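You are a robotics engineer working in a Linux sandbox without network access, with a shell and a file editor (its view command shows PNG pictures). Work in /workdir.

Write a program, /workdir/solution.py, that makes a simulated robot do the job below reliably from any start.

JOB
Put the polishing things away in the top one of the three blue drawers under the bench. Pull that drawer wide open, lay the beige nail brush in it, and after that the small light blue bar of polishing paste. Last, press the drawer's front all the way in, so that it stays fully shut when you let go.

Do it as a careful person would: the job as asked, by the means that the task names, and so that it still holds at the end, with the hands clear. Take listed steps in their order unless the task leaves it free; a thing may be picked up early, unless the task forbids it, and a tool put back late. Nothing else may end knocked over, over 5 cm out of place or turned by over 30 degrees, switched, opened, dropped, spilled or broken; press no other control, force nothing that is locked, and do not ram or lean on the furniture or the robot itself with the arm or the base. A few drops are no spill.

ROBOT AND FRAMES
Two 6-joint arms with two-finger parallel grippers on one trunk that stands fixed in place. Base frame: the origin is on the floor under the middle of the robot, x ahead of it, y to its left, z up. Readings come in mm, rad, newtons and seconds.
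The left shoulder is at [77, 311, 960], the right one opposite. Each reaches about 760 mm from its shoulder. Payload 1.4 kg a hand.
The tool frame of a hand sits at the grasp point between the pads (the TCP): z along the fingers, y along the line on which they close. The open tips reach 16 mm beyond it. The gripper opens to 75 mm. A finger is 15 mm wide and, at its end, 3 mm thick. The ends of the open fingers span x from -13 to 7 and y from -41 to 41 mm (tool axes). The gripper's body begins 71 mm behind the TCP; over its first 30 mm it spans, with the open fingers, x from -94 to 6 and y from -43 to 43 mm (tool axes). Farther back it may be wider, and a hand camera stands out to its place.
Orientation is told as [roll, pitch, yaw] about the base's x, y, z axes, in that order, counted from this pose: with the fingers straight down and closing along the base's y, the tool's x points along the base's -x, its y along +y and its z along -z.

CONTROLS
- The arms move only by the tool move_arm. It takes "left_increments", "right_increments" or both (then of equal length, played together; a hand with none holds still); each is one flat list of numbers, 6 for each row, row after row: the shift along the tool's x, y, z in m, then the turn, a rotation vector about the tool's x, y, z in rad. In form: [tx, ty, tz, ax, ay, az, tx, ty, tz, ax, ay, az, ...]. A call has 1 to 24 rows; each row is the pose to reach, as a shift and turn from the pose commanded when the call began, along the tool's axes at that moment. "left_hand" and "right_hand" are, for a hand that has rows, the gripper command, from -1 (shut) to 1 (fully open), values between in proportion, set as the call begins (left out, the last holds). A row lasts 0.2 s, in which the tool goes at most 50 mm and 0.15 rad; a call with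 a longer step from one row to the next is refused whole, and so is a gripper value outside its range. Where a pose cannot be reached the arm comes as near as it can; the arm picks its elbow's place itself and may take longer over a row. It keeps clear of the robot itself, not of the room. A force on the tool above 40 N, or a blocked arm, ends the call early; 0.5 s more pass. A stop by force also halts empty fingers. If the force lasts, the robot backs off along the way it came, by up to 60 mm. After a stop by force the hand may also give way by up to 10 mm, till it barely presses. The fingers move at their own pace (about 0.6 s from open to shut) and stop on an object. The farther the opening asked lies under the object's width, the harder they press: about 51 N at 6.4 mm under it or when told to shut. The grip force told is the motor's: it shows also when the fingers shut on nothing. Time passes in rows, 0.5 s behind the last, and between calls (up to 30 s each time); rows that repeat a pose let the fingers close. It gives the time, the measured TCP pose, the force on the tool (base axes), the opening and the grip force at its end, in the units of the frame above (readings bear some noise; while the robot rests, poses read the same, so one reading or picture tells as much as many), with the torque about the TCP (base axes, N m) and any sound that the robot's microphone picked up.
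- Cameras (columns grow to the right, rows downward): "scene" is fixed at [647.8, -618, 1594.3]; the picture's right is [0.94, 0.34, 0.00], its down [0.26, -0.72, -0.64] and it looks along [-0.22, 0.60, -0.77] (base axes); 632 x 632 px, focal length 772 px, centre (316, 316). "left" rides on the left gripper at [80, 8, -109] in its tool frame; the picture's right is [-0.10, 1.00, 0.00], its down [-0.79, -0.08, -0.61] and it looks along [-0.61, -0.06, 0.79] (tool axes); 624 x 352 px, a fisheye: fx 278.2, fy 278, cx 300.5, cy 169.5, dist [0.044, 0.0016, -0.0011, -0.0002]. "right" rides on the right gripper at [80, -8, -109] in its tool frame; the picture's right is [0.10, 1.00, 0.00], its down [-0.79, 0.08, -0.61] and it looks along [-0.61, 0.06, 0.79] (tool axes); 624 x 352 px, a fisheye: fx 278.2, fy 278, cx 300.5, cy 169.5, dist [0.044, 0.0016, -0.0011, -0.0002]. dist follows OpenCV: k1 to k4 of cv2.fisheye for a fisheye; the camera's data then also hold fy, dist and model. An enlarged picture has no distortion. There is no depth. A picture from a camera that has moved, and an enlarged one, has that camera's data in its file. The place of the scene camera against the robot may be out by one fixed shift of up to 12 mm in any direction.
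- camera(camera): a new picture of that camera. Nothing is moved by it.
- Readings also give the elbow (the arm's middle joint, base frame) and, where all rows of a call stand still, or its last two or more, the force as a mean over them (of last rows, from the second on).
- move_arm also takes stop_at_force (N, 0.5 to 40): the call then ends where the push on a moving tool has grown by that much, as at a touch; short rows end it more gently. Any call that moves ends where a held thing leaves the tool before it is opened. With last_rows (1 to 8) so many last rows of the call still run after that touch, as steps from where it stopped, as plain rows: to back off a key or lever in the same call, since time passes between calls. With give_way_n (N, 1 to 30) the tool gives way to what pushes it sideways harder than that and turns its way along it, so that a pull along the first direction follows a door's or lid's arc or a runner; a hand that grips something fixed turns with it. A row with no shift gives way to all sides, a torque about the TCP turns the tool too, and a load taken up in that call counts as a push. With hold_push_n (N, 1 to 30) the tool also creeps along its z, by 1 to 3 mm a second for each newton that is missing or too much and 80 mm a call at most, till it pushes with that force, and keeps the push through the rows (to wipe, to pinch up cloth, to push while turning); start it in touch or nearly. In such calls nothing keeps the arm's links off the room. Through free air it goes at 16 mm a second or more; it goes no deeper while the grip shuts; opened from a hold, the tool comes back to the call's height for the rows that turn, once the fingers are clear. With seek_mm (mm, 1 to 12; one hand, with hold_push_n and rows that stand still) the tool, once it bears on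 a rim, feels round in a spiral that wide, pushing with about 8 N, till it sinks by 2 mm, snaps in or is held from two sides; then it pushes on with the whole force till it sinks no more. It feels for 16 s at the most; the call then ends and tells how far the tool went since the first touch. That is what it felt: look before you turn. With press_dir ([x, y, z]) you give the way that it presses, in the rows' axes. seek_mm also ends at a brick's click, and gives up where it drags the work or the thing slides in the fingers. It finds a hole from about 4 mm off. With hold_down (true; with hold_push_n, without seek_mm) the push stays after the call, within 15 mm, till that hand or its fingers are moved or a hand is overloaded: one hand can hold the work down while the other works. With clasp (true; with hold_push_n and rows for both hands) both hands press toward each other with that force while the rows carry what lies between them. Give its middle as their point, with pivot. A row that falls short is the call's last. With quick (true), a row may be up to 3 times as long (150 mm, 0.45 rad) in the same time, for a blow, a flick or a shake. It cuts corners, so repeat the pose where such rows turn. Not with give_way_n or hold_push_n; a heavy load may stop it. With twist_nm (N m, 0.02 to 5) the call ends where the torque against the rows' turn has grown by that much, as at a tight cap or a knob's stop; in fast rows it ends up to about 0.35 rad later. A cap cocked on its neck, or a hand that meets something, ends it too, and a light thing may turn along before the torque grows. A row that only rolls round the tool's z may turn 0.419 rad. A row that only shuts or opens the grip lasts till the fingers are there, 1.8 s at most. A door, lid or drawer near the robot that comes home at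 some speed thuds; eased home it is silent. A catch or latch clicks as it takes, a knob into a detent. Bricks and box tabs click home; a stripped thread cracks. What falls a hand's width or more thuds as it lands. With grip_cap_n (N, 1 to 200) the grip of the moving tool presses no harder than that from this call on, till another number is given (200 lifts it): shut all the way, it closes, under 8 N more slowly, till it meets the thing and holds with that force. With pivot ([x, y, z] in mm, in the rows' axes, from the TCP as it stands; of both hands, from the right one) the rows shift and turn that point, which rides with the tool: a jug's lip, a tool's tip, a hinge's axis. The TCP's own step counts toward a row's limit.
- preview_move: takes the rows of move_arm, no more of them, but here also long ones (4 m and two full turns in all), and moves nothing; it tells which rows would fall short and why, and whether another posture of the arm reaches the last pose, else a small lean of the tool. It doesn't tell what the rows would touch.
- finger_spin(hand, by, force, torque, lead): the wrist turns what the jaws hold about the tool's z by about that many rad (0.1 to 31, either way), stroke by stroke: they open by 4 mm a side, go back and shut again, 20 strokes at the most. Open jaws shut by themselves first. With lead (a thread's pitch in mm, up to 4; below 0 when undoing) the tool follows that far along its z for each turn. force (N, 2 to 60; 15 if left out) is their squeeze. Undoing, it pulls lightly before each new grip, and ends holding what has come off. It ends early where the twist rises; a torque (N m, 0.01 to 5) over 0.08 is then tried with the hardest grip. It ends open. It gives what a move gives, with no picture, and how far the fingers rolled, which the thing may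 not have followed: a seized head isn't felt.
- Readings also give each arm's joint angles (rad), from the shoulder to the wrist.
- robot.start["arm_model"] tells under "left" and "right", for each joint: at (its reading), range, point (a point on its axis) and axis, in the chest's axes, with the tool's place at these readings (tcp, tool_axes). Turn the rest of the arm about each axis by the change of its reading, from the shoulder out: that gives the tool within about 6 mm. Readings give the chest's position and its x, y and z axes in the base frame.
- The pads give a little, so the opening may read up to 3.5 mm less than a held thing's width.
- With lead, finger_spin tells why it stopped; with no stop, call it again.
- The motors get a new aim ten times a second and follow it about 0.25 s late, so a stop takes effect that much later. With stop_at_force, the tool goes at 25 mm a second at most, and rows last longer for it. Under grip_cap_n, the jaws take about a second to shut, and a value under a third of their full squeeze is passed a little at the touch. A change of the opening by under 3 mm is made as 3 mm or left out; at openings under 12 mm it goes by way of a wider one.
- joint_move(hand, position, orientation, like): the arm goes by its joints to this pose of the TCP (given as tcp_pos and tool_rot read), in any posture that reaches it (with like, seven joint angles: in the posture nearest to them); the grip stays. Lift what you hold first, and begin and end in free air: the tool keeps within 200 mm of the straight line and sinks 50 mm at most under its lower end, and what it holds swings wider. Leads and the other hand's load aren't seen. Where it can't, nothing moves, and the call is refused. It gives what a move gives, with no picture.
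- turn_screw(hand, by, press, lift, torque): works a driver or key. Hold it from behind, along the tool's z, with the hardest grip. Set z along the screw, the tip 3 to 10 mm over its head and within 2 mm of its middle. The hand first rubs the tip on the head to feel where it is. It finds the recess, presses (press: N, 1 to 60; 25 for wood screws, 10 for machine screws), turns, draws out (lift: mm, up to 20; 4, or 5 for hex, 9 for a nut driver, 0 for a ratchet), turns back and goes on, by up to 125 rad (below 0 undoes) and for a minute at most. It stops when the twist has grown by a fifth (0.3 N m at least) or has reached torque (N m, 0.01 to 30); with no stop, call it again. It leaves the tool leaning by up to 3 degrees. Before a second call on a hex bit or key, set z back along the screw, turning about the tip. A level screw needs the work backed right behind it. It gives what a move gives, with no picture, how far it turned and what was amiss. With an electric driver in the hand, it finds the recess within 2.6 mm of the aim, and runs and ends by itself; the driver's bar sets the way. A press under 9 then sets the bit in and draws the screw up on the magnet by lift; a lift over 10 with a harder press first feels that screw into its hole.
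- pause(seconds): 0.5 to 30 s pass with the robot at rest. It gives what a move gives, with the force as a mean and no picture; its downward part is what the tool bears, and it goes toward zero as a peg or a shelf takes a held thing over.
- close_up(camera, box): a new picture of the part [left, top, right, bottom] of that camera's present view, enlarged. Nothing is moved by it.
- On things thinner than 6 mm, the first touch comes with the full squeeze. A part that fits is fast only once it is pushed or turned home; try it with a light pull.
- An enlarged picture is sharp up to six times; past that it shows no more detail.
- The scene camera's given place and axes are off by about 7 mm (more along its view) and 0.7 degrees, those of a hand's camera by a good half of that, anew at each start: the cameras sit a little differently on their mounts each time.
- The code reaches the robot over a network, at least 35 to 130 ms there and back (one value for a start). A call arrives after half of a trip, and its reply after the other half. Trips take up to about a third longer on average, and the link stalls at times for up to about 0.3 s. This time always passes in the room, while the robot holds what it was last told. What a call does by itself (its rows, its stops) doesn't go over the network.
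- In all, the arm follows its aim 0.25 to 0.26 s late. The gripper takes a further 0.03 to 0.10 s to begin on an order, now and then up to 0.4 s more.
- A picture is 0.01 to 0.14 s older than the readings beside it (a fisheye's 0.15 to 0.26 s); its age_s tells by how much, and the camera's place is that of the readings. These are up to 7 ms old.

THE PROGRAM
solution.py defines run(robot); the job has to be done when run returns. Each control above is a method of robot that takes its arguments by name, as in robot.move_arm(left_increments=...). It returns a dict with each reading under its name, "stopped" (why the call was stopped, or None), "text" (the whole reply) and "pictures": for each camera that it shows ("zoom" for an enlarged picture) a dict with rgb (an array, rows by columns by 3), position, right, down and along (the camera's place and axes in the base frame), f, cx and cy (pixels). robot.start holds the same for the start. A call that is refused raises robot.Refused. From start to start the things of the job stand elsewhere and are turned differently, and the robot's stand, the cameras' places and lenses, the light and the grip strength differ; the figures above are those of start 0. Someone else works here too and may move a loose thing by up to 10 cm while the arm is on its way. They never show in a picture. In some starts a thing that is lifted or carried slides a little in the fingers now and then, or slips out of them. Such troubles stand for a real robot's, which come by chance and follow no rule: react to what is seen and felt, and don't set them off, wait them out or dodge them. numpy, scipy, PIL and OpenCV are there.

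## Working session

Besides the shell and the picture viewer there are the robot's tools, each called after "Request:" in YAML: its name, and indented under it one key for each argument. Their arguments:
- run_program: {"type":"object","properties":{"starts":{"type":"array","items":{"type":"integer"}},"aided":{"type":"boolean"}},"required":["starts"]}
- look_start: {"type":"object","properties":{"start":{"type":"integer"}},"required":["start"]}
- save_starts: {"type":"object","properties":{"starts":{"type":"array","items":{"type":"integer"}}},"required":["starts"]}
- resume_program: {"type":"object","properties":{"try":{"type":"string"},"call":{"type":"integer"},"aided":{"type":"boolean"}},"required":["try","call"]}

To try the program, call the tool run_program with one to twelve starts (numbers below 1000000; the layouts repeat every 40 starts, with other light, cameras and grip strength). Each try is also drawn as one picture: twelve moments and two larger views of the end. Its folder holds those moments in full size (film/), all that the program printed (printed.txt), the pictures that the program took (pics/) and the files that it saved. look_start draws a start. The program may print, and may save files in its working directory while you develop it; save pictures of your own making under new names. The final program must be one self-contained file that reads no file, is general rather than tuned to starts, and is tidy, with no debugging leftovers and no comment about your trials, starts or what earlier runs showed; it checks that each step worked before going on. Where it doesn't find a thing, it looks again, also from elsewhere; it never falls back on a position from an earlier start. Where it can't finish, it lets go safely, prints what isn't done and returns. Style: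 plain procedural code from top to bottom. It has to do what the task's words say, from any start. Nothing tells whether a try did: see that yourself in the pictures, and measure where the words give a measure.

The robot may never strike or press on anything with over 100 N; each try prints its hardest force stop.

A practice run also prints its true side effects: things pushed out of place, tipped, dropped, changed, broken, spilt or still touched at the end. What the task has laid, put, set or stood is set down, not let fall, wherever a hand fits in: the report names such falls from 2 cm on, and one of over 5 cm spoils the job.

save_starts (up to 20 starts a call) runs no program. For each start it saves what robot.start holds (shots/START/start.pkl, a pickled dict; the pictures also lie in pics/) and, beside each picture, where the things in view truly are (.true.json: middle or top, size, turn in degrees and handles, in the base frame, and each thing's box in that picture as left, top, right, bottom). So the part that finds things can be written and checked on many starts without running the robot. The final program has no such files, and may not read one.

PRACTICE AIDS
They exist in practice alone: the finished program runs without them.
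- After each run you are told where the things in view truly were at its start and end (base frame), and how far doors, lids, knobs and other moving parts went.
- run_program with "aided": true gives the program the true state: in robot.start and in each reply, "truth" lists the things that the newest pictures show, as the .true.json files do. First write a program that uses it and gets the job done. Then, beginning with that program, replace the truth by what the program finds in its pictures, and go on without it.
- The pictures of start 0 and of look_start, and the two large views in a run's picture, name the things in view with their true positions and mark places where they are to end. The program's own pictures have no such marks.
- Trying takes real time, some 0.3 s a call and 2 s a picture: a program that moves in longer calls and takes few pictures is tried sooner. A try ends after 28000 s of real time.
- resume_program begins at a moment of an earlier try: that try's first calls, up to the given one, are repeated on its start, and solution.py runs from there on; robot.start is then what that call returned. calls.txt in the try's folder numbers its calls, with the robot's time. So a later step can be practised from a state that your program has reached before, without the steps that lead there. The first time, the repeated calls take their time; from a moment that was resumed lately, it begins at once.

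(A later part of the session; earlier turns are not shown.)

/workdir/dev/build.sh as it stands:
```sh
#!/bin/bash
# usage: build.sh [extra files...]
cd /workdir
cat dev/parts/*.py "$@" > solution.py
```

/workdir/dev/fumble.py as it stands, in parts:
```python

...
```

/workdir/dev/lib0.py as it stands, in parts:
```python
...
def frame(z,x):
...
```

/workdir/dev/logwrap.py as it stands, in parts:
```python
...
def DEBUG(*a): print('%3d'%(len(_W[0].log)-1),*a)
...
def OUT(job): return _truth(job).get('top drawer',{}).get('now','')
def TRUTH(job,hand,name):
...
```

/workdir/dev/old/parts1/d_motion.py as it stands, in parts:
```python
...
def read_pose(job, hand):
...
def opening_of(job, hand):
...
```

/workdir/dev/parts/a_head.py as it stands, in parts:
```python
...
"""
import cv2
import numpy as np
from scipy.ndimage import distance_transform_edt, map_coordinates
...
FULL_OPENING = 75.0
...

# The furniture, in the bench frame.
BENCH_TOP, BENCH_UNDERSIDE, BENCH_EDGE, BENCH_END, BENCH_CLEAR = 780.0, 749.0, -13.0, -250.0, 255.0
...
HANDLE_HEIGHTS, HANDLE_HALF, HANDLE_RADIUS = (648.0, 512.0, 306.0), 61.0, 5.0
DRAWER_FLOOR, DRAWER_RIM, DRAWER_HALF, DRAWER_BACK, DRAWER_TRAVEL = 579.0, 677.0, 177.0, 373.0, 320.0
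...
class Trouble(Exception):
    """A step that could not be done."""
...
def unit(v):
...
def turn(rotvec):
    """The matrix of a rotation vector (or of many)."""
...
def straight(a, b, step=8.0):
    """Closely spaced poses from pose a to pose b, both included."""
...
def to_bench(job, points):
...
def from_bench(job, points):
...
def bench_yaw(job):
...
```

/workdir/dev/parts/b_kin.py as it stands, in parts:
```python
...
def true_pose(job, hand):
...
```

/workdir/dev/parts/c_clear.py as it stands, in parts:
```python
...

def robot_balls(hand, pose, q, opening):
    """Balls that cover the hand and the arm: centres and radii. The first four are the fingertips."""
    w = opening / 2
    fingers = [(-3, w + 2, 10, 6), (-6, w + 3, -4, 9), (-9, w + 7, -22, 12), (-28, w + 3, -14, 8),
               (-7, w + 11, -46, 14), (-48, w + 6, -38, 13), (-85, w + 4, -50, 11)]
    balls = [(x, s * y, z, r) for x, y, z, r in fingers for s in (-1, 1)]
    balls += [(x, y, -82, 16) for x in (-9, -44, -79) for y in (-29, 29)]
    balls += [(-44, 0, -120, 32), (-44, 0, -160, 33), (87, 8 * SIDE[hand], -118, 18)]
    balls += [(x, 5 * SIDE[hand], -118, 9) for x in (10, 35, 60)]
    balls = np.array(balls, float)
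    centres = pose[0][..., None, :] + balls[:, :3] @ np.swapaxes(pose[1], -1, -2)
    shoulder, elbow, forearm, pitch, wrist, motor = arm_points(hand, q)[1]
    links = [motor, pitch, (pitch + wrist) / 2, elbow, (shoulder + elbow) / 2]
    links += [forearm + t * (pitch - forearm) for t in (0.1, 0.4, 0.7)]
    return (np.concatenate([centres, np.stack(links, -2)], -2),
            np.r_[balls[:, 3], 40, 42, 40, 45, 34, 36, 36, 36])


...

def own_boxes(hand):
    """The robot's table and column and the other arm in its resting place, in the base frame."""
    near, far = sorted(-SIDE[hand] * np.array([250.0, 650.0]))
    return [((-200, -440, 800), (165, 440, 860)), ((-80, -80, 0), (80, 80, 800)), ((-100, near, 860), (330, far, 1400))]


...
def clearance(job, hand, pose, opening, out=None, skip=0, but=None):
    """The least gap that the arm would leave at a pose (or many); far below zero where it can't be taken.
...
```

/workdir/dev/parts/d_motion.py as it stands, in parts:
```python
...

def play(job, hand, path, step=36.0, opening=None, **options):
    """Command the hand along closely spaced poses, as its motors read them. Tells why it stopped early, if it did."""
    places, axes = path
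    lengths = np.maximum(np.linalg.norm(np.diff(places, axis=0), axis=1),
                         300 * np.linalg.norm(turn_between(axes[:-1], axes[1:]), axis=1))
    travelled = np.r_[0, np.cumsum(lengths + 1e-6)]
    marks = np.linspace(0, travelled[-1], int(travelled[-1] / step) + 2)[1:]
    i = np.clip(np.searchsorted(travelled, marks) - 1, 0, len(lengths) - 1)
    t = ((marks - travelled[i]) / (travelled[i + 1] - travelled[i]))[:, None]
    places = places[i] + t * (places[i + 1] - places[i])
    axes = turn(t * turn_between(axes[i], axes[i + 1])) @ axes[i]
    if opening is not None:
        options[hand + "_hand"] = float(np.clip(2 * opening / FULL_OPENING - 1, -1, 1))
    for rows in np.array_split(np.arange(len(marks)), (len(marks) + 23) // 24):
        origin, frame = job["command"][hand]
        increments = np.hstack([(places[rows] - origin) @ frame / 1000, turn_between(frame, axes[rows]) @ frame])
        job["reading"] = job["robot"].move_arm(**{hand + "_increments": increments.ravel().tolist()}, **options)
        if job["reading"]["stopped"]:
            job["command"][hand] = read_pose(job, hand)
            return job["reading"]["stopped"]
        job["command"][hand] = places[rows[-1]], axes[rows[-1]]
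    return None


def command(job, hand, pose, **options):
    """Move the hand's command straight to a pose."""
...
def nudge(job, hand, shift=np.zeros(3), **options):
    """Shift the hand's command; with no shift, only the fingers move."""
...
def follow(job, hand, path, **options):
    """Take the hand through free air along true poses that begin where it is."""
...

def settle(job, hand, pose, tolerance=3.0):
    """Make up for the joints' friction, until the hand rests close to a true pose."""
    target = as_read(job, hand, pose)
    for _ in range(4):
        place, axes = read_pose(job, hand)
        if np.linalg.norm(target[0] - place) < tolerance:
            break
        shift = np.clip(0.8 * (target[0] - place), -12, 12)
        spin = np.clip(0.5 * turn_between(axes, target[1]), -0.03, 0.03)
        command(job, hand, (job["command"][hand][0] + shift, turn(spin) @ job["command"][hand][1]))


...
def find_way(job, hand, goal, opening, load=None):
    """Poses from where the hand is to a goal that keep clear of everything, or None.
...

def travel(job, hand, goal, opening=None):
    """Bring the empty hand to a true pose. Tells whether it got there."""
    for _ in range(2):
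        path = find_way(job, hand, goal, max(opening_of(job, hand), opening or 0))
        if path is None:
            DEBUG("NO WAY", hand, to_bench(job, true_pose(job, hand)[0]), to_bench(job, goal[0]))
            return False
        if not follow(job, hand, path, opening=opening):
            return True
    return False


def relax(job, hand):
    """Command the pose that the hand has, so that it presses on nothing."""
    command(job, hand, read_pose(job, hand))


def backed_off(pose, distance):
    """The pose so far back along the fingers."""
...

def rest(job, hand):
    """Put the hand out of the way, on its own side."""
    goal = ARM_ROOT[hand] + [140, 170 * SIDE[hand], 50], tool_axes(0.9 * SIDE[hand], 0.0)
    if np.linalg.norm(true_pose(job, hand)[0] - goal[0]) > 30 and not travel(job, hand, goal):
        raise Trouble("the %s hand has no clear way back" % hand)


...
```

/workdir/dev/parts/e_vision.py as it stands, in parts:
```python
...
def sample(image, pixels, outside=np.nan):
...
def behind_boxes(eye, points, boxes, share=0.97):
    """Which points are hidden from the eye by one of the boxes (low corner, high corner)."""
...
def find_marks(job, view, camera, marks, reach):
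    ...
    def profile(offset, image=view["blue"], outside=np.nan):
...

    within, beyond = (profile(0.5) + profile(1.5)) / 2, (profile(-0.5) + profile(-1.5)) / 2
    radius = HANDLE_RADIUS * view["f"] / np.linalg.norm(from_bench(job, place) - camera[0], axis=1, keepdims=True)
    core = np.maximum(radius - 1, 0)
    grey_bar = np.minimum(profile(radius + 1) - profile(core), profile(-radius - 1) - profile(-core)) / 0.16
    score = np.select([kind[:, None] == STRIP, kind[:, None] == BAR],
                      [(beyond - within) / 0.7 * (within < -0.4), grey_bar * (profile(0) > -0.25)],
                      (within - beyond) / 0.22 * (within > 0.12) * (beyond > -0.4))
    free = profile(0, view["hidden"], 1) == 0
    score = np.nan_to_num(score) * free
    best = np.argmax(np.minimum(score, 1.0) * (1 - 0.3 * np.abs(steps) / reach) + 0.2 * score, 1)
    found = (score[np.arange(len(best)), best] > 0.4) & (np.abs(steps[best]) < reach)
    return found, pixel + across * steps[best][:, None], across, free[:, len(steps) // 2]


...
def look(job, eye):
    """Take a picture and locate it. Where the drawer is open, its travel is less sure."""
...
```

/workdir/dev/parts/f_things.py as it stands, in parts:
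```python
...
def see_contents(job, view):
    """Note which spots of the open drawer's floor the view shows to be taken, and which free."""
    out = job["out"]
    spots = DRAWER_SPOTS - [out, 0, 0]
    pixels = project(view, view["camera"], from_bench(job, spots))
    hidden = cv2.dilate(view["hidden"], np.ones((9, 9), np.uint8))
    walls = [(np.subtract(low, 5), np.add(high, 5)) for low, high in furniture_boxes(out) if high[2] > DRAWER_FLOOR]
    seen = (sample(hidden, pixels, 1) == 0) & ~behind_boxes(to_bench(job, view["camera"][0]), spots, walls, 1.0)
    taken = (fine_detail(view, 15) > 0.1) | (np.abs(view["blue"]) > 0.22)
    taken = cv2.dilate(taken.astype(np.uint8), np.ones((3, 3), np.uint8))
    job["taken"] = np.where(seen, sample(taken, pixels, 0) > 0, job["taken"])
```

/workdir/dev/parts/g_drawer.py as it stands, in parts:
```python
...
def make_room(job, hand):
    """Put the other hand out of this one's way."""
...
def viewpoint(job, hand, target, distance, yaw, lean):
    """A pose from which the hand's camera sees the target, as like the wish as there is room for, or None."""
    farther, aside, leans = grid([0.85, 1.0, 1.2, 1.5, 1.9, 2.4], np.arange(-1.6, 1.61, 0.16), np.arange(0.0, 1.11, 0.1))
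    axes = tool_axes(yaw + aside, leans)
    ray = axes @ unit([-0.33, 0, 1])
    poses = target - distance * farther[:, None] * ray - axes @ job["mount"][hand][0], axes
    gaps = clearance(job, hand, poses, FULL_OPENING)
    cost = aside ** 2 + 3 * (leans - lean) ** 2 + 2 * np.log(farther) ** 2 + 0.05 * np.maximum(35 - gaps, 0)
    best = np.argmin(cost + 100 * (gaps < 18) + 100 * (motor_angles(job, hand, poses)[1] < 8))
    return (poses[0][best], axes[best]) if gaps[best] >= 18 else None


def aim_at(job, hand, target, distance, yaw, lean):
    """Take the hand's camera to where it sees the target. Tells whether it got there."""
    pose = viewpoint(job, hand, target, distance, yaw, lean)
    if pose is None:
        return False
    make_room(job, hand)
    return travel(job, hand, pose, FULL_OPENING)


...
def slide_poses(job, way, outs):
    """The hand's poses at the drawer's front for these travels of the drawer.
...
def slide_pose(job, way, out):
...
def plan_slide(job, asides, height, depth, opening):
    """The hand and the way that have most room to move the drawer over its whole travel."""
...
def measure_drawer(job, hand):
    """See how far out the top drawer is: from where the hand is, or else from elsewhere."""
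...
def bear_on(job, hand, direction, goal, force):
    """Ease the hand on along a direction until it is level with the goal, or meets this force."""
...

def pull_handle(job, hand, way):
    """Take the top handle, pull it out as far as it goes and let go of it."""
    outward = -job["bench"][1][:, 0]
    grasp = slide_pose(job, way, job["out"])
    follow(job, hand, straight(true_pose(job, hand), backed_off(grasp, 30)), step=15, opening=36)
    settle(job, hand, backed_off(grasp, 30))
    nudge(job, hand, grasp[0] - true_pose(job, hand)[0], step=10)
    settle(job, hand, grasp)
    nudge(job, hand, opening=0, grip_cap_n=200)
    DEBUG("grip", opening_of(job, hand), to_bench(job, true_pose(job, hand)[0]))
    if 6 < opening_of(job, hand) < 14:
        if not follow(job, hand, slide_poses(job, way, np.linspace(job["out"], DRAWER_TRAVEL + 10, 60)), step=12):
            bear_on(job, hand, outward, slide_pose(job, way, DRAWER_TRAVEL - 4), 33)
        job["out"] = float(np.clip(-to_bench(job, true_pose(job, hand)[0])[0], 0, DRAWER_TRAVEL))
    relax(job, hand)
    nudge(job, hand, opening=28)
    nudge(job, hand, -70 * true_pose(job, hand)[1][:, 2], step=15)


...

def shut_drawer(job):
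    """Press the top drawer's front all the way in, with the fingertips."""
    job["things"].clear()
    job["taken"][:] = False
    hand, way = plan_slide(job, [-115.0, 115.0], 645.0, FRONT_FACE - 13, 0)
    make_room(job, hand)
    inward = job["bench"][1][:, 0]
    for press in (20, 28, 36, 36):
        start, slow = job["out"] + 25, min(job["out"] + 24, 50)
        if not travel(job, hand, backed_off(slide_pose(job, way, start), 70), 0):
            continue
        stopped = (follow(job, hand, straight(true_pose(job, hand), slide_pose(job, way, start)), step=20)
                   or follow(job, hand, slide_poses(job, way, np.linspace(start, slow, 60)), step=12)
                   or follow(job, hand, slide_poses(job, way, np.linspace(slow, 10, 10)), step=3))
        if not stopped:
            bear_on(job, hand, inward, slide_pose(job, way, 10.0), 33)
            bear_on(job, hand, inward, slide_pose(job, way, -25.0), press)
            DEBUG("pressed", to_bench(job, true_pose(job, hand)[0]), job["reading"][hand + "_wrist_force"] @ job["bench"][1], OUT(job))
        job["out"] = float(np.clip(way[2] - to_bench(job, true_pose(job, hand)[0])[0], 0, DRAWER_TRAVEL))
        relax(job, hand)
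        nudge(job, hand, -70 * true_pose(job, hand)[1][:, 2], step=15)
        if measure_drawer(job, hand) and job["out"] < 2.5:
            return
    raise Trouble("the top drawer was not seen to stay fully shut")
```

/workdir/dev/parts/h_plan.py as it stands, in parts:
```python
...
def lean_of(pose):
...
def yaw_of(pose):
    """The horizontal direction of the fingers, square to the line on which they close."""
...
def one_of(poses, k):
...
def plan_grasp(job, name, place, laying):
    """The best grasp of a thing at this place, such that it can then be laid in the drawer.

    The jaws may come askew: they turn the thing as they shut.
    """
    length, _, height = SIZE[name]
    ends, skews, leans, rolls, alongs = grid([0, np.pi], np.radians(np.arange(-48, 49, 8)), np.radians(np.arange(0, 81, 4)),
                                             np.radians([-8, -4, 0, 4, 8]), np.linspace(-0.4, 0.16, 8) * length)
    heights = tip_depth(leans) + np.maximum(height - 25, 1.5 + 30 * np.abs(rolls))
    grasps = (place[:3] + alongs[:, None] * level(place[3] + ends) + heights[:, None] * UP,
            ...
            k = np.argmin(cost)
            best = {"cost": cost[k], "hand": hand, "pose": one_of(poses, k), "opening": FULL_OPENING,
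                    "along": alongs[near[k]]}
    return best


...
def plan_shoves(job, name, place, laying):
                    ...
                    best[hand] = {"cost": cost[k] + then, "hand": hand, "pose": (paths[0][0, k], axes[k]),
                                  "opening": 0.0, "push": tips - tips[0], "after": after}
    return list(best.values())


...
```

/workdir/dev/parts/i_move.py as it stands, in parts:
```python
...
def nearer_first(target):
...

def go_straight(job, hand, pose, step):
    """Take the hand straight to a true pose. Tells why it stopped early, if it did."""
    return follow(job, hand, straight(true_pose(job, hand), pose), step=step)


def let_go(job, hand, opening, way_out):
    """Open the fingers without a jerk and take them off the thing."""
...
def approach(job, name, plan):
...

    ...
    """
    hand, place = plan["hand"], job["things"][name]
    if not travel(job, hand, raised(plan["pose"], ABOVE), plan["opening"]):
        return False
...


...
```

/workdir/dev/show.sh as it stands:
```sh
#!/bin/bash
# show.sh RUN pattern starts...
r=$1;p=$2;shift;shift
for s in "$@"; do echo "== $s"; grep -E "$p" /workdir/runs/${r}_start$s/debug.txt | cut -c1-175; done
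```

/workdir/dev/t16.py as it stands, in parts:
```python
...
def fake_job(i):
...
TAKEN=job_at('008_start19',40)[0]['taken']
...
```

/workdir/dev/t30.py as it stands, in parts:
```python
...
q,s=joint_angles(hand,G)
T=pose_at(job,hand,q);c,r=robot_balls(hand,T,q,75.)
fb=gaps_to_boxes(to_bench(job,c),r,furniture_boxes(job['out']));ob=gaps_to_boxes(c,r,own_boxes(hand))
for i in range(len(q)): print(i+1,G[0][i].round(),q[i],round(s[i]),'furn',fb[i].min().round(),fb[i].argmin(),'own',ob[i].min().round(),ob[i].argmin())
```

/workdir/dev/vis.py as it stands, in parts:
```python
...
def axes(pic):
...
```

```bash
cd /workdir; python3 - <<'E'
def sub(f,a,b):
    p='dev/parts/'+f;s=open(p).read();assert s.count(a)==1,(f,a,s.count(a));open(p,'w').write(s.replace(a,b))
sub('a_head.py','''# The furniture, in the bench frame.''','''# The robot's table, column and mast, as boxes (low corner, high corner) in the base frame.
ROBOT_BODY = [((-200, -440, 800), (165, 440, 860)), ((-80, -80, 0), (80, 80, 800)), ((-200, -120, 860), (60, 120, 1500))]

# The furniture, in the bench frame.''')
sub('c_clear.py','''    """The robot's table and column and the other arm in its resting place, in the base frame."""''','''    """The robot's body and the other arm in its resting place, in the base frame."""''')
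sub('c_clear.py','''    return [((-200, -440, 800), (165, 440, 860)), ((-80, -80, 0), (80, 80, 800)), ((-100, near, 860), (330, far, 1400))]''','''    return ROBOT_BODY + [((-100, near, 860), (330, far, 1400))]''')
sub('d_motion.py','''def play(job, hand, path''','''def stay(job, hand):
    """Send the arm to the pose that it has. After a row that fell short, this makes its command known again."""
    reading, job["command"][hand] = job["reading"], read_pose(job, hand)
    with suppress(job["robot"].Refused):
        job["reading"] = job["robot"].joint_move(hand=hand, position=reading[hand + "_tcp_pos"],
                                                 orientation=reading[hand + "_tool_rot"], like=reading[hand + "_joint angles"])


def play(job, hand, path''')
sub('d_motion.py','''        job["command"][hand] = places[rows[-1]], axes[rows[-1]]
''','''        if "out of reach" in job["reading"]["text"]:
            DEBUG("!! fell short", job["reading"]["text"][-130:])
            stay(job, hand)
            return "out of reach"
        job["command"][hand] = places[rows[-1]], axes[rows[-1]]
''')
sub('a_head.py','''import cv2
''','''from contextlib import suppress

import cv2
''')
sub('d_motion.py','''def rest(job, hand):''','''def back_off(job, hand):
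    """Draw the hand straight back along its fingers, until they have room to open."""
    pose = true_pose(job, hand)
    distance = max((70, 85, 100, 115), key=lambda d: min(clearance(job, hand, backed_off(pose, d), FULL_OPENING), 30))
    nudge(job, hand, -distance * pose[1][:, 2], step=15)


def rest(job, hand):''')
sub('e_vision.py','''    free = profile(0, view["hidden"], 1) == 0
''','''    free = (profile(0, view["hidden"], 1) == 0) & ~behind_boxes(camera[0], from_bench(job, place), ROBOT_BODY)[:, None]
''')
sub('f_things.py','''    seen = (sample(hidden, pixels, 1) == 0) & ~behind_boxes(to_bench(job, view["camera"][0]), spots, walls, 1.0)
''','''    seen = ((sample(hidden, pixels, 1) == 0) & ~behind_boxes(to_bench(job, view["camera"][0]), spots, walls, 1.0)
            & ~behind_boxes(view["camera"][0], from_bench(job, spots), ROBOT_BODY))
''')
sub('g_drawer.py','''    ray = axes @ unit([-0.33, 0, 1])
    poses = target - distance * farther[:, None] * ray - axes @ job["mount"][hand][0], axes
    gaps = clearance(job, hand, poses, FULL_OPENING)
''','''    cameras = target - distance * farther[:, None] * (axes @ unit([-0.33, 0, 1]))
    poses = cameras - axes @ job["mount"][hand][0], axes
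    in_sight = ~behind_boxes(target, cameras, np.add(ROBOT_BODY, [[-25], [25]]), 1.0)
    gaps = clearance(job, hand, poses, FULL_OPENING) * in_sight
''')
s=open('dev/parts/g_drawer.py').read()
a=s.index('def pull_handle');b=s.index('def shut_drawer')
s=s[:a]+'''def on_handle(job, hand):
    return abs(opening_of(job, hand) - 2 * HANDLE_RADIUS) < 4


def pull_handle(job, hand, way):
    """Take the top handle, pull it out as far as it goes and let go of it. Tells whether it stayed in the fingers."""
    grasp, held = slide_pose(job, way, job["out"]), False
    if not go_straight(job, hand, backed_off(grasp, 30), 15, opening=36):
        settle(job, hand, backed_off(grasp, 30))
        if not nudge(job, hand, grasp[0] - true_pose(job, hand)[0], step=10):
            settle(job, hand, grasp)
            nudge(job, hand, opening=0, grip_cap_n=200)
    DEBUG("grip", opening_of(job, hand), to_bench(job, true_pose(job, hand)[0]))
    if on_handle(job, hand):
        if not follow(job, hand, slide_poses(job, way, np.linspace(job["out"], DRAWER_TRAVEL + 10, 60)), step=12):
            bear_on(job, hand, -job["bench"][1][:, 0], slide_pose(job, way, DRAWER_TRAVEL - 4), 33)
        job["out"] = float(np.clip(-to_bench(job, true_pose(job, hand)[0])[0], 0, DRAWER_TRAVEL))
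        held = on_handle(job, hand)
    relax(job, hand)
    nudge(job, hand, opening=28)
    back_off(job, hand)
    return held


def open_drawer(job):
    """Pull the top drawer wide open. Where no picture shows how far it came, the hand's own travel tells that."""
    hand, way = plan_slide(job, [0.0], HANDLE_HEIGHTS[0], 0.0, 20)
    for _ in range(5):
        make_room(job, hand)
        felt = travel(job, hand, backed_off(slide_pose(job, way, job["out"]), 70), FULL_OPENING)
        if felt:
            look(job, hand)
            felt = pull_handle(job, hand, way)
        if (measure_drawer(job, hand) or felt) and job["out"] > DRAWER_TRAVEL - 20:
            return
    raise Trouble("the top drawer did not come wide open")


'''+s[b:]
open('dev/parts/g_drawer.py','w').write(s)
sub('g_drawer.py','''        nudge(job, hand, -70 * true_pose(job, hand)[1][:, 2], step=15)
''','''        back_off(job, hand)
''')
sub('g_drawer.py','''follow(job, hand, straight(true_pose(job, hand), slide_pose(job, way, start)), step=20)''','''go_straight(job, hand, slide_pose(job, way, start), 20)''')
sub('i_move.py','''def go_straight(job, hand, pose, step):
    """Take the hand straight to a true pose. Tells why it stopped early, if it did."""
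    return follow(job, hand, straight(true_pose(job, hand), pose), step=step)


''','')
sub('d_motion.py','''def settle(job''','''def go_straight(job, hand, pose, step, **options):
    """Take the hand straight to a true pose. Tells why it stopped early, if it did."""
    return follow(job, hand, straight(true_pose(job, hand), pose), step=step, **options)


def settle(job''')
sub('d_motion.py','''        command(job, hand, (job["command"][hand][0] + shift, turn(spin) @ job["command"][hand][1]))
''','''        if command(job, hand, (job["command"][hand][0] + shift, turn(spin) @ job["command"][hand][1])):
            break
''')
E
dev/build.sh dev/logwrap.py; cd dev; cat > t31.py <<'E'
from t16 import *
np.set_printoptions(legacy='1.25')
for i in map(int,sys.argv[1:]):
    job=fake_job(i);j0=dict(job,things={},taken=TAKEN&False,out=0.)
    h,way=plan_slide(j0,[0.],648,0,20);j0['out']=316.;h2,way2=plan_slide(j0,[-115,115],645,20,0)
    p=slide_pose(j0,way,316.);s=[round(float(clearance(j0,h,backed_off(p,d),75))) for d in (70,85,100,115)]
    def vp(hand,t,d,yaw,lean):
        p=viewpoint(j0,hand,t,d,yaw,lean)
        return None if p is None else (round(np.degrees(yaw_of(p)-bench_yaw(j0))),round(np.degrees(lean_of(p))),round(np.linalg.norm(p[0]+p[1]@j0['mount'][hand][0]-t)))
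    print(i,j0['bench'][0][:2].round(),h,np.degrees(way[5:]).round(),h2,s,'front',vp(h,from_bench(j0,[-316,0,648]),300,bench_yaw(j0),.3),'inside',[vp(k,from_bench(j0,[186-316,0,579]),330,bench_yaw(j0),.1) for k in nearer_first(j0['bench'][0])][:1])
E
python3 t31.py 0 1 2 7 9 13 15 16 17
```

```text
0 [646. -12.] right [30. 35. 35.] right [56, 68, 56, 45] front (0, 17, 300) inside [(0, 6, 330)]
1 [698. -65.] right [30. 35. 65.] right [20, 32, 45, 58] front (0, 11, 300) inside [(0, 11, 330)]
2 [648. -65.] right [30. 35. 80.] right [12, 27, 42, 57] front (0, 11, 300) inside [(0, 6, 330)]
7 [648. -15.] right [30. 35. 80.] left [11, 26, 40, 55] front (0, 11, 300) inside [(0, 6, 330)]
9 [ 598. -115.] right [30. 35. 80.] right [12, 27, 31, 24] front (0, 0, 300) inside [(0, 6, 330)]
13 [548. -65.] right [30. 35. 92.] left [5, 15, 7, 6] front (64, 0, 450) inside [(0, 6, 330)]
15 [598. -65.] right [30. 35. 80.] left [12, 27, 31, 24] front (0, 0, 300) inside [(0, 6, 330)]
16 [ 483. -504.] right [30. 35. 92.] right [5, 20, 23, 27] front (-9, 6, 360) inside [(0, 6, 330)]
17 [575.  59.] right [30. 35. 35.] right [40, 30, 20, 10] front (0, 17, 300) inside [(-18, 11, 330)]
```

```bash
cd /workdir; python3 - <<'E'
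def sub(f,a,b,n=1):
    p='dev/parts/'+f;s=open(p).read();assert s.count(a)==n,(f,a,s.count(a));open(p,'w').write(s.replace(a,b))
s=open('dev/parts/d_motion.py').read()
a=s.index('def travel');b=s.index('def relax')
s=s[:a]+'''def travel(job, hand, goal, shut=False):
    """Bring the empty hand to a true pose. Tells whether it got there.

    Its fingers shut on the way, or else open once it is there.
    """
    for _ in range(2):
        path = find_way(job, hand, goal, opening_of(job, hand))
        if path is None:
            DEBUG("!! NO WAY", hand, to_bench(job, true_pose(job, hand)[0]), to_bench(job, goal[0]))
            return False
        if not follow(job, hand, path, opening=0 if shut else None):
            if not shut and opening_of(job, hand) < FULL_OPENING - 3:
                nudge(job, hand, opening=FULL_OPENING)
            return True
    return False


'''+s[b:]
open('dev/parts/d_motion.py','w').write(s)
sub('d_motion.py','''    """Draw the hand straight back along its fingers, until they have room to open."""
    pose = true_pose(job, hand)
    distance = max((70, 85, 100, 115), key=lambda d: min(clearance(job, hand, backed_off(pose, d), FULL_OPENING), 30))
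''','''    """Draw the hand straight back along its fingers, until it has room."""
    pose, opening = true_pose(job, hand), opening_of(job, hand)
    distance = max((70, 85, 100, 115), key=lambda d: min(clearance(job, hand, backed_off(pose, d), opening), 30))
''')
sub('g_drawer.py','travel(job, hand, pose, FULL_OPENING)','travel(job, hand, pose)')
sub('g_drawer.py','job["out"]), 70), FULL_OPENING)','job["out"]), 70))')
sub('g_drawer.py','start), 70), 0):','start), 70), shut=True):')
sub('i_move.py','ABOVE), plan["opening"]):','ABOVE), shut="push" in plan):')
sub('h_plan.py','''"pose": one_of(poses, k), "opening": FULL_OPENING,
                    "along"''','''"pose": one_of(poses, k), "along"''')
sub('h_plan.py','''"opening": 0.0, "push"''','''"push"''')
sub('c_clear.py','def robot_balls(hand,','def robot_balls(job, hand,')
sub('c_clear.py','np.stack(links, -2)], -2)','np.stack(links, -2) + job["error"][hand][3:6]], -2)')
sub('c_clear.py','robot_balls(hand, pose','robot_balls(job, hand, pose')
sub('h_plan.py','robot_balls(hand,','robot_balls(job, hand,',2)
sub('c_clear.py','''def own_boxes(hand):
    """The robot's body and the other arm in its resting place, in the base frame."""''','''def own_boxes(job, hand):
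    """The robot's body and the other arm in its resting place, where they truly are."""''')
sub('c_clear.py','''    return ROBOT_BODY + [((-100, near, 860), (330, far, 1400))]''','''    return np.array(ROBOT_BODY + [((-100, near, 860), (330, far, 1400))]) + job["error"][hand][3:6]''')
sub('c_clear.py','own_boxes(hand))','own_boxes(job, hand))')
E
grep -n "travel(" dev/parts/*.py | grep -v "^.*def "; sed -i 's/robot_balls(hand/robot_balls(job,hand/; s/own_boxes(hand)/own_boxes(job,hand)/' dev/t30.py; dev/build.sh dev/logwrap.py; cd dev; python3 t31.py 13 9 16
```

```text
dev/parts/d_motion.py:166:    if np.linalg.norm(true_pose(job, hand)[0] - goal[0]) > 30 and not travel(job, hand, goal):
dev/parts/g_drawer.py:28:    return travel(job, hand, pose)
dev/parts/g_drawer.py:162:        felt = travel(job, hand, backed_off(slide_pose(job, way, job["out"]), 70))
dev/parts/g_drawer.py:180:        if not travel(job, hand, backed_off(slide_pose(job, way, start), 70), shut=True):
dev/parts/i_move.py:174:    if not travel(job, hand, raised(plan["pose"], ABOVE), shut="push" in plan):
13 [548. -65.] right [30. 35. 92.] left [5, 15, 7, 6] front (64, 0, 450) inside [(0, 6, 330)]
9 [ 598. -115.] right [30. 35. 80.] right [12, 27, 31, 24] front (0, 0, 300) inside [(0, 6, 330)]
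16 [ 483. -504.] right [30. 35. 92.] right [5, 20, 23, 27] front (-9, 6, 360) inside [(0, 6, 330)]
```

Request:
run_program:
  starts: [133,173,213,136,129,135]

```text
start 133: the program ran to its end; ended at 286 s after 151 calls; force stops 0; side effects: none; picture: runs/017_start133/film.png
truly, at the start (base frame, mm): top drawer middle [726.0, -65.0, 612.0], slid to 0.0 (shut 0.0, open 320.0); nail brush middle [722.0, 98.0, 797.0], turned -136.0 degrees; polishing paste bar middle [637.0, 111.0, 789.0], turned -105.0 degrees
truly, at the end (base frame, mm): top drawer middle [726.0, -65.0, 612.0], slid to -0.0 (shut 0.0, open 320.0)
truly, parts that move: top drawer slides from 0 (shut) to 320 (open) mm: 0 at the start, 0 to 312.1 on the way, -0 at the end; middle drawer slides from 0 (shut) to 320 (open) mm: 0 at the start, 0 to 0 on the way, 0 at the end; kitchen scale tare button slides from 0 (shut) to 2 (open) mm: -0 at the start, -0 to -0 on the way, -0 at the end; curing box door turns from 0 (shut) to 115 (open) degrees: 0 at the start, 0 to 0 on the way, 0 at the end; start button slides from 0 (shut) to 3 (open) mm: -0 at the start, -0 to -0 on the way, -0 at the end; tooth box lid turns from 0 (shut) to 170 (open) degrees: -0 at the start, -0 to -0 on the way, -0 at the end
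The nail brush and the polishing paste are in the top drawer, and it is shut. calls 152

start 173: the program ran to its end; ended at 281 s after 145 calls; force stops 0; side effects: none; picture: runs/017_start173/film.png
truly, at the start (base frame, mm): top drawer middle [726.0, -65.0, 612.0], slid to 0.0 (shut 0.0, open 320.0); nail brush middle [722.0, 98.0, 797.0], turned -136.0 degrees; polishing paste bar middle [637.0, 111.0, 789.0], turned -105.0 degrees
truly, at the end (base frame, mm): top drawer middle [726.0, -65.0, 612.0], slid to -0.0 (shut 0.0, open 320.0)
truly, parts that move: top drawer slides from 0 (shut) to 320 (open) mm: 0 at the start, 0 to 311.5 on the way, -0 at the end; middle drawer slides from 0 (shut) to 320 (open) mm: 0 at the start, 0 to 0 on the way, 0 at the end; curing box door turns from 0 (shut) to 115 (open) degrees: 0 at the start, 0 to 0 on the way, 0 at the end; start button slides from 0 (shut) to 3 (open) mm: -0 at the start, -0 to -0 on the way, -0 at the end; kitchen scale tare button slides from 0 (shut) to 2 (open) mm: -0 at the start, -0 to -0 on the way, -0 at the end; tooth box lid turns from 0 (shut) to 170 (open) degrees: -0 at the start, -0 to -0 on the way, -0 at the end
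The nail brush and the polishing paste are in the top drawer, and it is shut. calls 146

start 213: the program ran to its end; ended at 257 s after 139 calls; force stops 0; side effects: none; picture: runs/017_start213/film.png
truly, at the start (base frame, mm): top drawer middle [726.0, -65.0, 612.0], slid to 0.0 (shut 0.0, open 320.0); nail brush middle [722.0, 98.0, 797.0], turned -136.0 degrees; polishing paste bar middle [637.0, 111.0, 789.0], turned -105.0 degrees
truly, at the end (base frame, mm): top drawer middle [726.0, -65.0, 612.0], slid to -0.0 (shut 0.0, open 320.0)
truly, parts that move: top drawer slides from 0 (shut) to 320 (open) mm: 0 at the start, 0 to 312.1 on the way, -0 at the end; middle drawer slides from 0 (shut) to 320 (open) mm: 0 at the start, 0 to 0 on the way, 0 at the end; kitchen scale tare button slides from 0 (shut) to 2 (open) mm: -0 at the start, -0 to -0 on the way, -0 at the end; curing box door turns from 0 (shut) to 115 (open) degrees: 0 at the start, 0 to 0 on the way, 0 at the end; start button slides from 0 (shut) to 3 (open) mm: -0 at the start, -0 to -0 on the way, -0 at the end; tooth box lid turns from 0 (shut) to 170 (open) degrees: -0 at the start, -0 to -0 on the way, -0 at the end; tooth box lid turns from 0 (shut) to 170 (open) degrees: -0 at the start, -0 to -0 on the way, -0 at the end; tooth box lid turns from 0 (shut) to 170 (open) degrees: -0 at the start, -0 to -0 on the way, -0 at the end
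The nail brush and the polishing paste are in the top drawer, and it is shut. calls 140

start 136: the program ran to its end; ended at 196 s after 113 calls; force stops 0; side effects: none; picture: runs/017_start136/film.png
truly, at the start (base frame, mm): top drawer middle [609.0, -630.0, 612.0], slid to 0.0 (shut 0.0, open 320.0); nail brush middle [653.0, -548.0, 797.0], turned -56.0 degrees; polishing paste bar middle [779.0, -309.0, 789.0], turned -17.0 degrees
truly, at the end (base frame, mm): top drawer middle [609.0, -630.0, 612.0], slid to -0.0 (shut 0.0, open 320.0); nail brush middle [625.0, -744.0, 596.0], turned -45.0 degrees; polishing paste bar middle [551.0, -661.0, 588.0], turned -119.0 degrees
truly, parts that move: top drawer slides from 0 (shut) to 320 (open) mm: 0 at the start, 0 to 320 on the way, -0 at the end; middle drawer slides from 0 (shut) to 320 (open) mm: 0 at the start, 0 to 0 on the way, 0 at the end; kitchen scale tare button slides from 0 (shut) to 2 (open) mm: -0 at the start, -0 to -0 on the way, -0 at the end; curing box door turns from 0 (shut) to 115 (open) degrees: 0 at the start, 0 to 0 on the way, 0 at the end; start button slides from 0 (shut) to 3 (open) mm: -0 at the start, -0 to -0 on the way, -0 at the end; tooth box lid turns from 0 (shut) to 170 (open) degrees: -0 at the start, -0 to -0 on the way, -0 at the end
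The nail brush and the polishing paste are in the top drawer, and it is shut. calls 114

start 129: the program ran to its end; ended at 200 s after 113 calls; force stops 0; side effects: none; picture: runs/017_start129/film.png
truly, at the start (base frame, mm): top drawer middle [776.0, -115.0, 612.0], slid to 0.0 (shut 0.0, open 320.0); nail brush middle [718.0, -81.0, 797.0], turned 168.0 degrees; polishing paste bar middle [670.0, 133.0, 789.0], turned 162.0 degrees
truly, at the end (base frame, mm): top drawer middle [776.0, -115.0, 612.0], slid to -0.0 (shut 0.0, open 320.0)
truly, parts that move: top drawer slides from 0 (shut) to 320 (open) mm: 0 at the start, 0 to 314.6 on the way, -0 at the end; middle drawer slides from 0 (shut) to 320 (open) mm: 0 at the start, 0 to 0 on the way, 0 at the end; kitchen scale tare button slides from 0 (shut) to 2 (open) mm: -0 at the start, -0 to -0 on the way, -0 at the end; curing box door turns from 0 (shut) to 115 (open) degrees: 0 at the start, 0 to 0 on the way, 0 at the end; start button slides from 0 (shut) to 3 (open) mm: -0 at the start, -0 to -0 on the way, -0 at the end
The nail brush and the polishing paste are in the top drawer, and it is shut. calls 114

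start 135: the program ran to its end; ended at 204 s after 117 calls; force stops 0; side effects: none; picture: runs/017_start135/film.png
truly, at the start (base frame, mm): top drawer middle [776.0, -65.0, 612.0], slid to 0.0 (shut 0.0, open 320.0); nail brush middle [671.0, -57.0, 797.0], turned 22.0 degrees; polishing paste bar middle [723.0, 89.0, 789.0], turned 15.0 degrees
truly, at the end (base frame, mm): top drawer middle [776.0, -65.0, 612.0], slid to -0.0 (shut 0.0, open 320.0)
truly, parts that move: top drawer slides from 0 (shut) to 320 (open) mm: 0 at the start, 0 to 312.4 on the way, -0 at the end; middle drawer slides from 0 (shut) to 320 (open) mm: 0 at the start, 0 to 0 on the way, 0 at the end; kitchen scale tare button slides from 0 (shut) to 2 (open) mm: -0 at the start, -0 to -0 on the way, -0 at the end; start button slides from 0 (shut) to 3 (open) mm: -0 at the start, -0 to -0 on the way, -0 at the end; curing box door turns from 0 (shut) to 115 (open) degrees: 0 at the start, 0 to 0 on the way, 0 at the end
The nail brush and the polishing paste are in the top drawer, and it is shut. calls 118
```

```bash
cd /workdir; ls runs/017_start133/pics | head -60 | tr '\n' ' '; dev/show.sh 017 "plan|!!|grip |locate.* (2[0-9][0-9]|3[0-9][0-9])\.[0-9]* +[12]\.[0-9]\]" 133 173 213 | cut -c1-120
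```

```text
000_left.json 000_left.png 000_right.json 000_right.png 000_scene.json 000_scene.png 001_scene.json 001_scene.png 006_left.json 006_left.png 009_left.json 009_left.png 011_left.json 011_left.png 015_right.json 015_right.png 018_right.json 018_right.png 020_right.json 020_right.png 026_left.json 026_left.png 042_left.json 042_left.png 046_left.json 046_left.png 050_right.json 050_right.png 052_scene.json 052_scene.png 055_left.json 055_left.png 059_left.json 059_left.png 075_right.json 075_right.png 079_right.json 079_right.png 095_left.json 095_left.png 099_left.json 099_left.png 121_left.json 121_left.png 125_left.json 125_left.png 129_left.json 129_left.png 156_left.json 156_left.png 177_left.json 177_left.png == 133
 25 grip 9.6 [  1.    0.9 649.9]
 33 locate left False [  0.3  14.   43.    8.   17.  312.1   2.4]
 36 locate left True [  2.3  65.  122.   26.   56.  311.    1.4]
 39 locate right True [  1.8  48.   51.    3.    3.  309.5   1.9]
 41 locate scene False [  0.9  95.  246.   16.   76.  307.9   1.6]
 43 plan PUSH left cost 12.7 [ 10. -15.   0. -22.  54.] at [178. 160. 781.] 45 
 58 plan PUSH right cost 5.4 [ -2.  29.   0. -36.  69.] at [183. 147. 786.] 23 
 74 plan left cost 2.4 lean 52 skew 0 along -15 at [184. 175. 781.] -11 
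100 plan left cost 2.0 lean 45 skew 24 along 0 at [ 87. 177. 780.] 75 
== 173
 25 grip 9.8 [ -0.9  -1.1 650.1]
 34 locate left False [  0.5  17.   46.    9.   18.  316.1   2.3]
 37 locate left True [  2.3  64.  123.   26.   61.  311.9   1.4]
 40 locate right True [  1.1  47.   48.    5.    6.  311.7   1.9]
 42 locate scene True [  0.7  68.  160.   27.   29.  310.5   2.3]
 44 plan PUSH left cost 13.3 [ 10. -15.   0. -22.  59.] at [180. 159. 780.] 45 
 63 plan left cost 6.2 lean 52 skew -16 along -30 at [187. 148. 782.] 23 
 92 plan left cost 2.3 lean 45 skew 24 along 0 at [ 85. 173. 780.] 75 
== 213
 24 grip 9.5 [  0.5   0.6 650.5]
 33 locate left False [  0.5  12.   43.    9.   18.  313.1   2.4]
 36 locate left True [  1.7  66.  123.   26.   57.  312.2   1.4]
 41 locate scene False [  0.3  46.  156.   25.   28.  310.8   2.3]
 43 plan PUSH left cost 11.5 [ 10. -15.   0. -22.  59.] at [176. 162. 781.] 45 
 57 plan left cost 6.4 lean 52 skew -16 along -30 at [185. 149. 783.] 24 
 89 plan left cost 2.1 lean 49 skew 24 along 0 at [ 89. 174. 780.] 75 
```

```bash
cd /workdir; cat > dev/check.py <<'E'
import sys,glob,cv2,numpy as np
run=sys.argv[1];tiles=[]
for s in sys.argv[2:]:
    d=f'runs/{run}_start{s}';P=sorted(glob.glob(d+'/pics/*.png'));F=sorted(glob.glob(d+'/film/*.png'))
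    row=[cv2.resize(cv2.imread(P[-2]),(355,200),interpolation=cv2.INTER_AREA)]+[cv2.resize(cv2.imread(f),(200,200),interpolation=cv2.INTER_AREA) for f in F[-2:]]
    t=np.hstack(row);cv2.putText(t,s,(4,20),0,.7,(0,255,255),2);tiles.append(t)
if len(tiles)%2: tiles.append(0*tiles[0])
cv2.imwrite('pics/check.png',np.vstack([np.hstack(tiles[i:i+2]) for i in range(0,len(tiles),2)]))
E
python3 dev/check.py 017 133 173 213 136 129 135
```

```text
(no output)
```

View /workdir/pics/check.png

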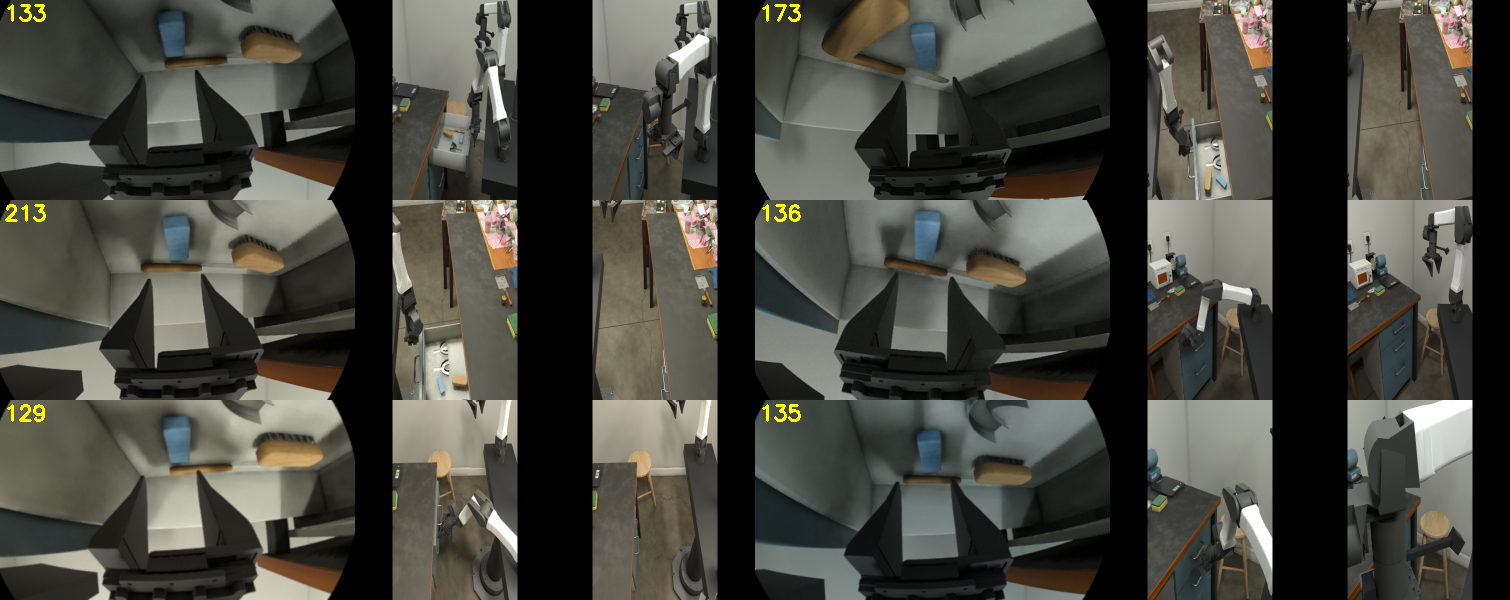

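```bash
cd /workdir; dev/build.sh dev/fumble.py dev/logwrap.py; cat > dev/final.sh <<'E'
#!/bin/bash
# the program without its debugging lines -> $1 (default solution.py)
cd /workdir; out=${1:-solution.py}
cat dev/parts/*.py | grep -v '^ *DEBUG(' > $out
python3 -m py_compile $out; grep -n "DEBUG\|TRUTH\|OUT(" $out
E
chmod +x dev/final.sh; dev/final.sh /tmp/final.py; wc -l /tmp/final.py; awk 'length>120' /tmp/final.py | wc -l;  awk 'length>125' /tmp/final.py | wc -l; python3 -m pyflakes /tmp/final.py 2>&1 | head
```

```text
1593 /tmp/final.py
22
4
python3.13: No module named pyflakes
```

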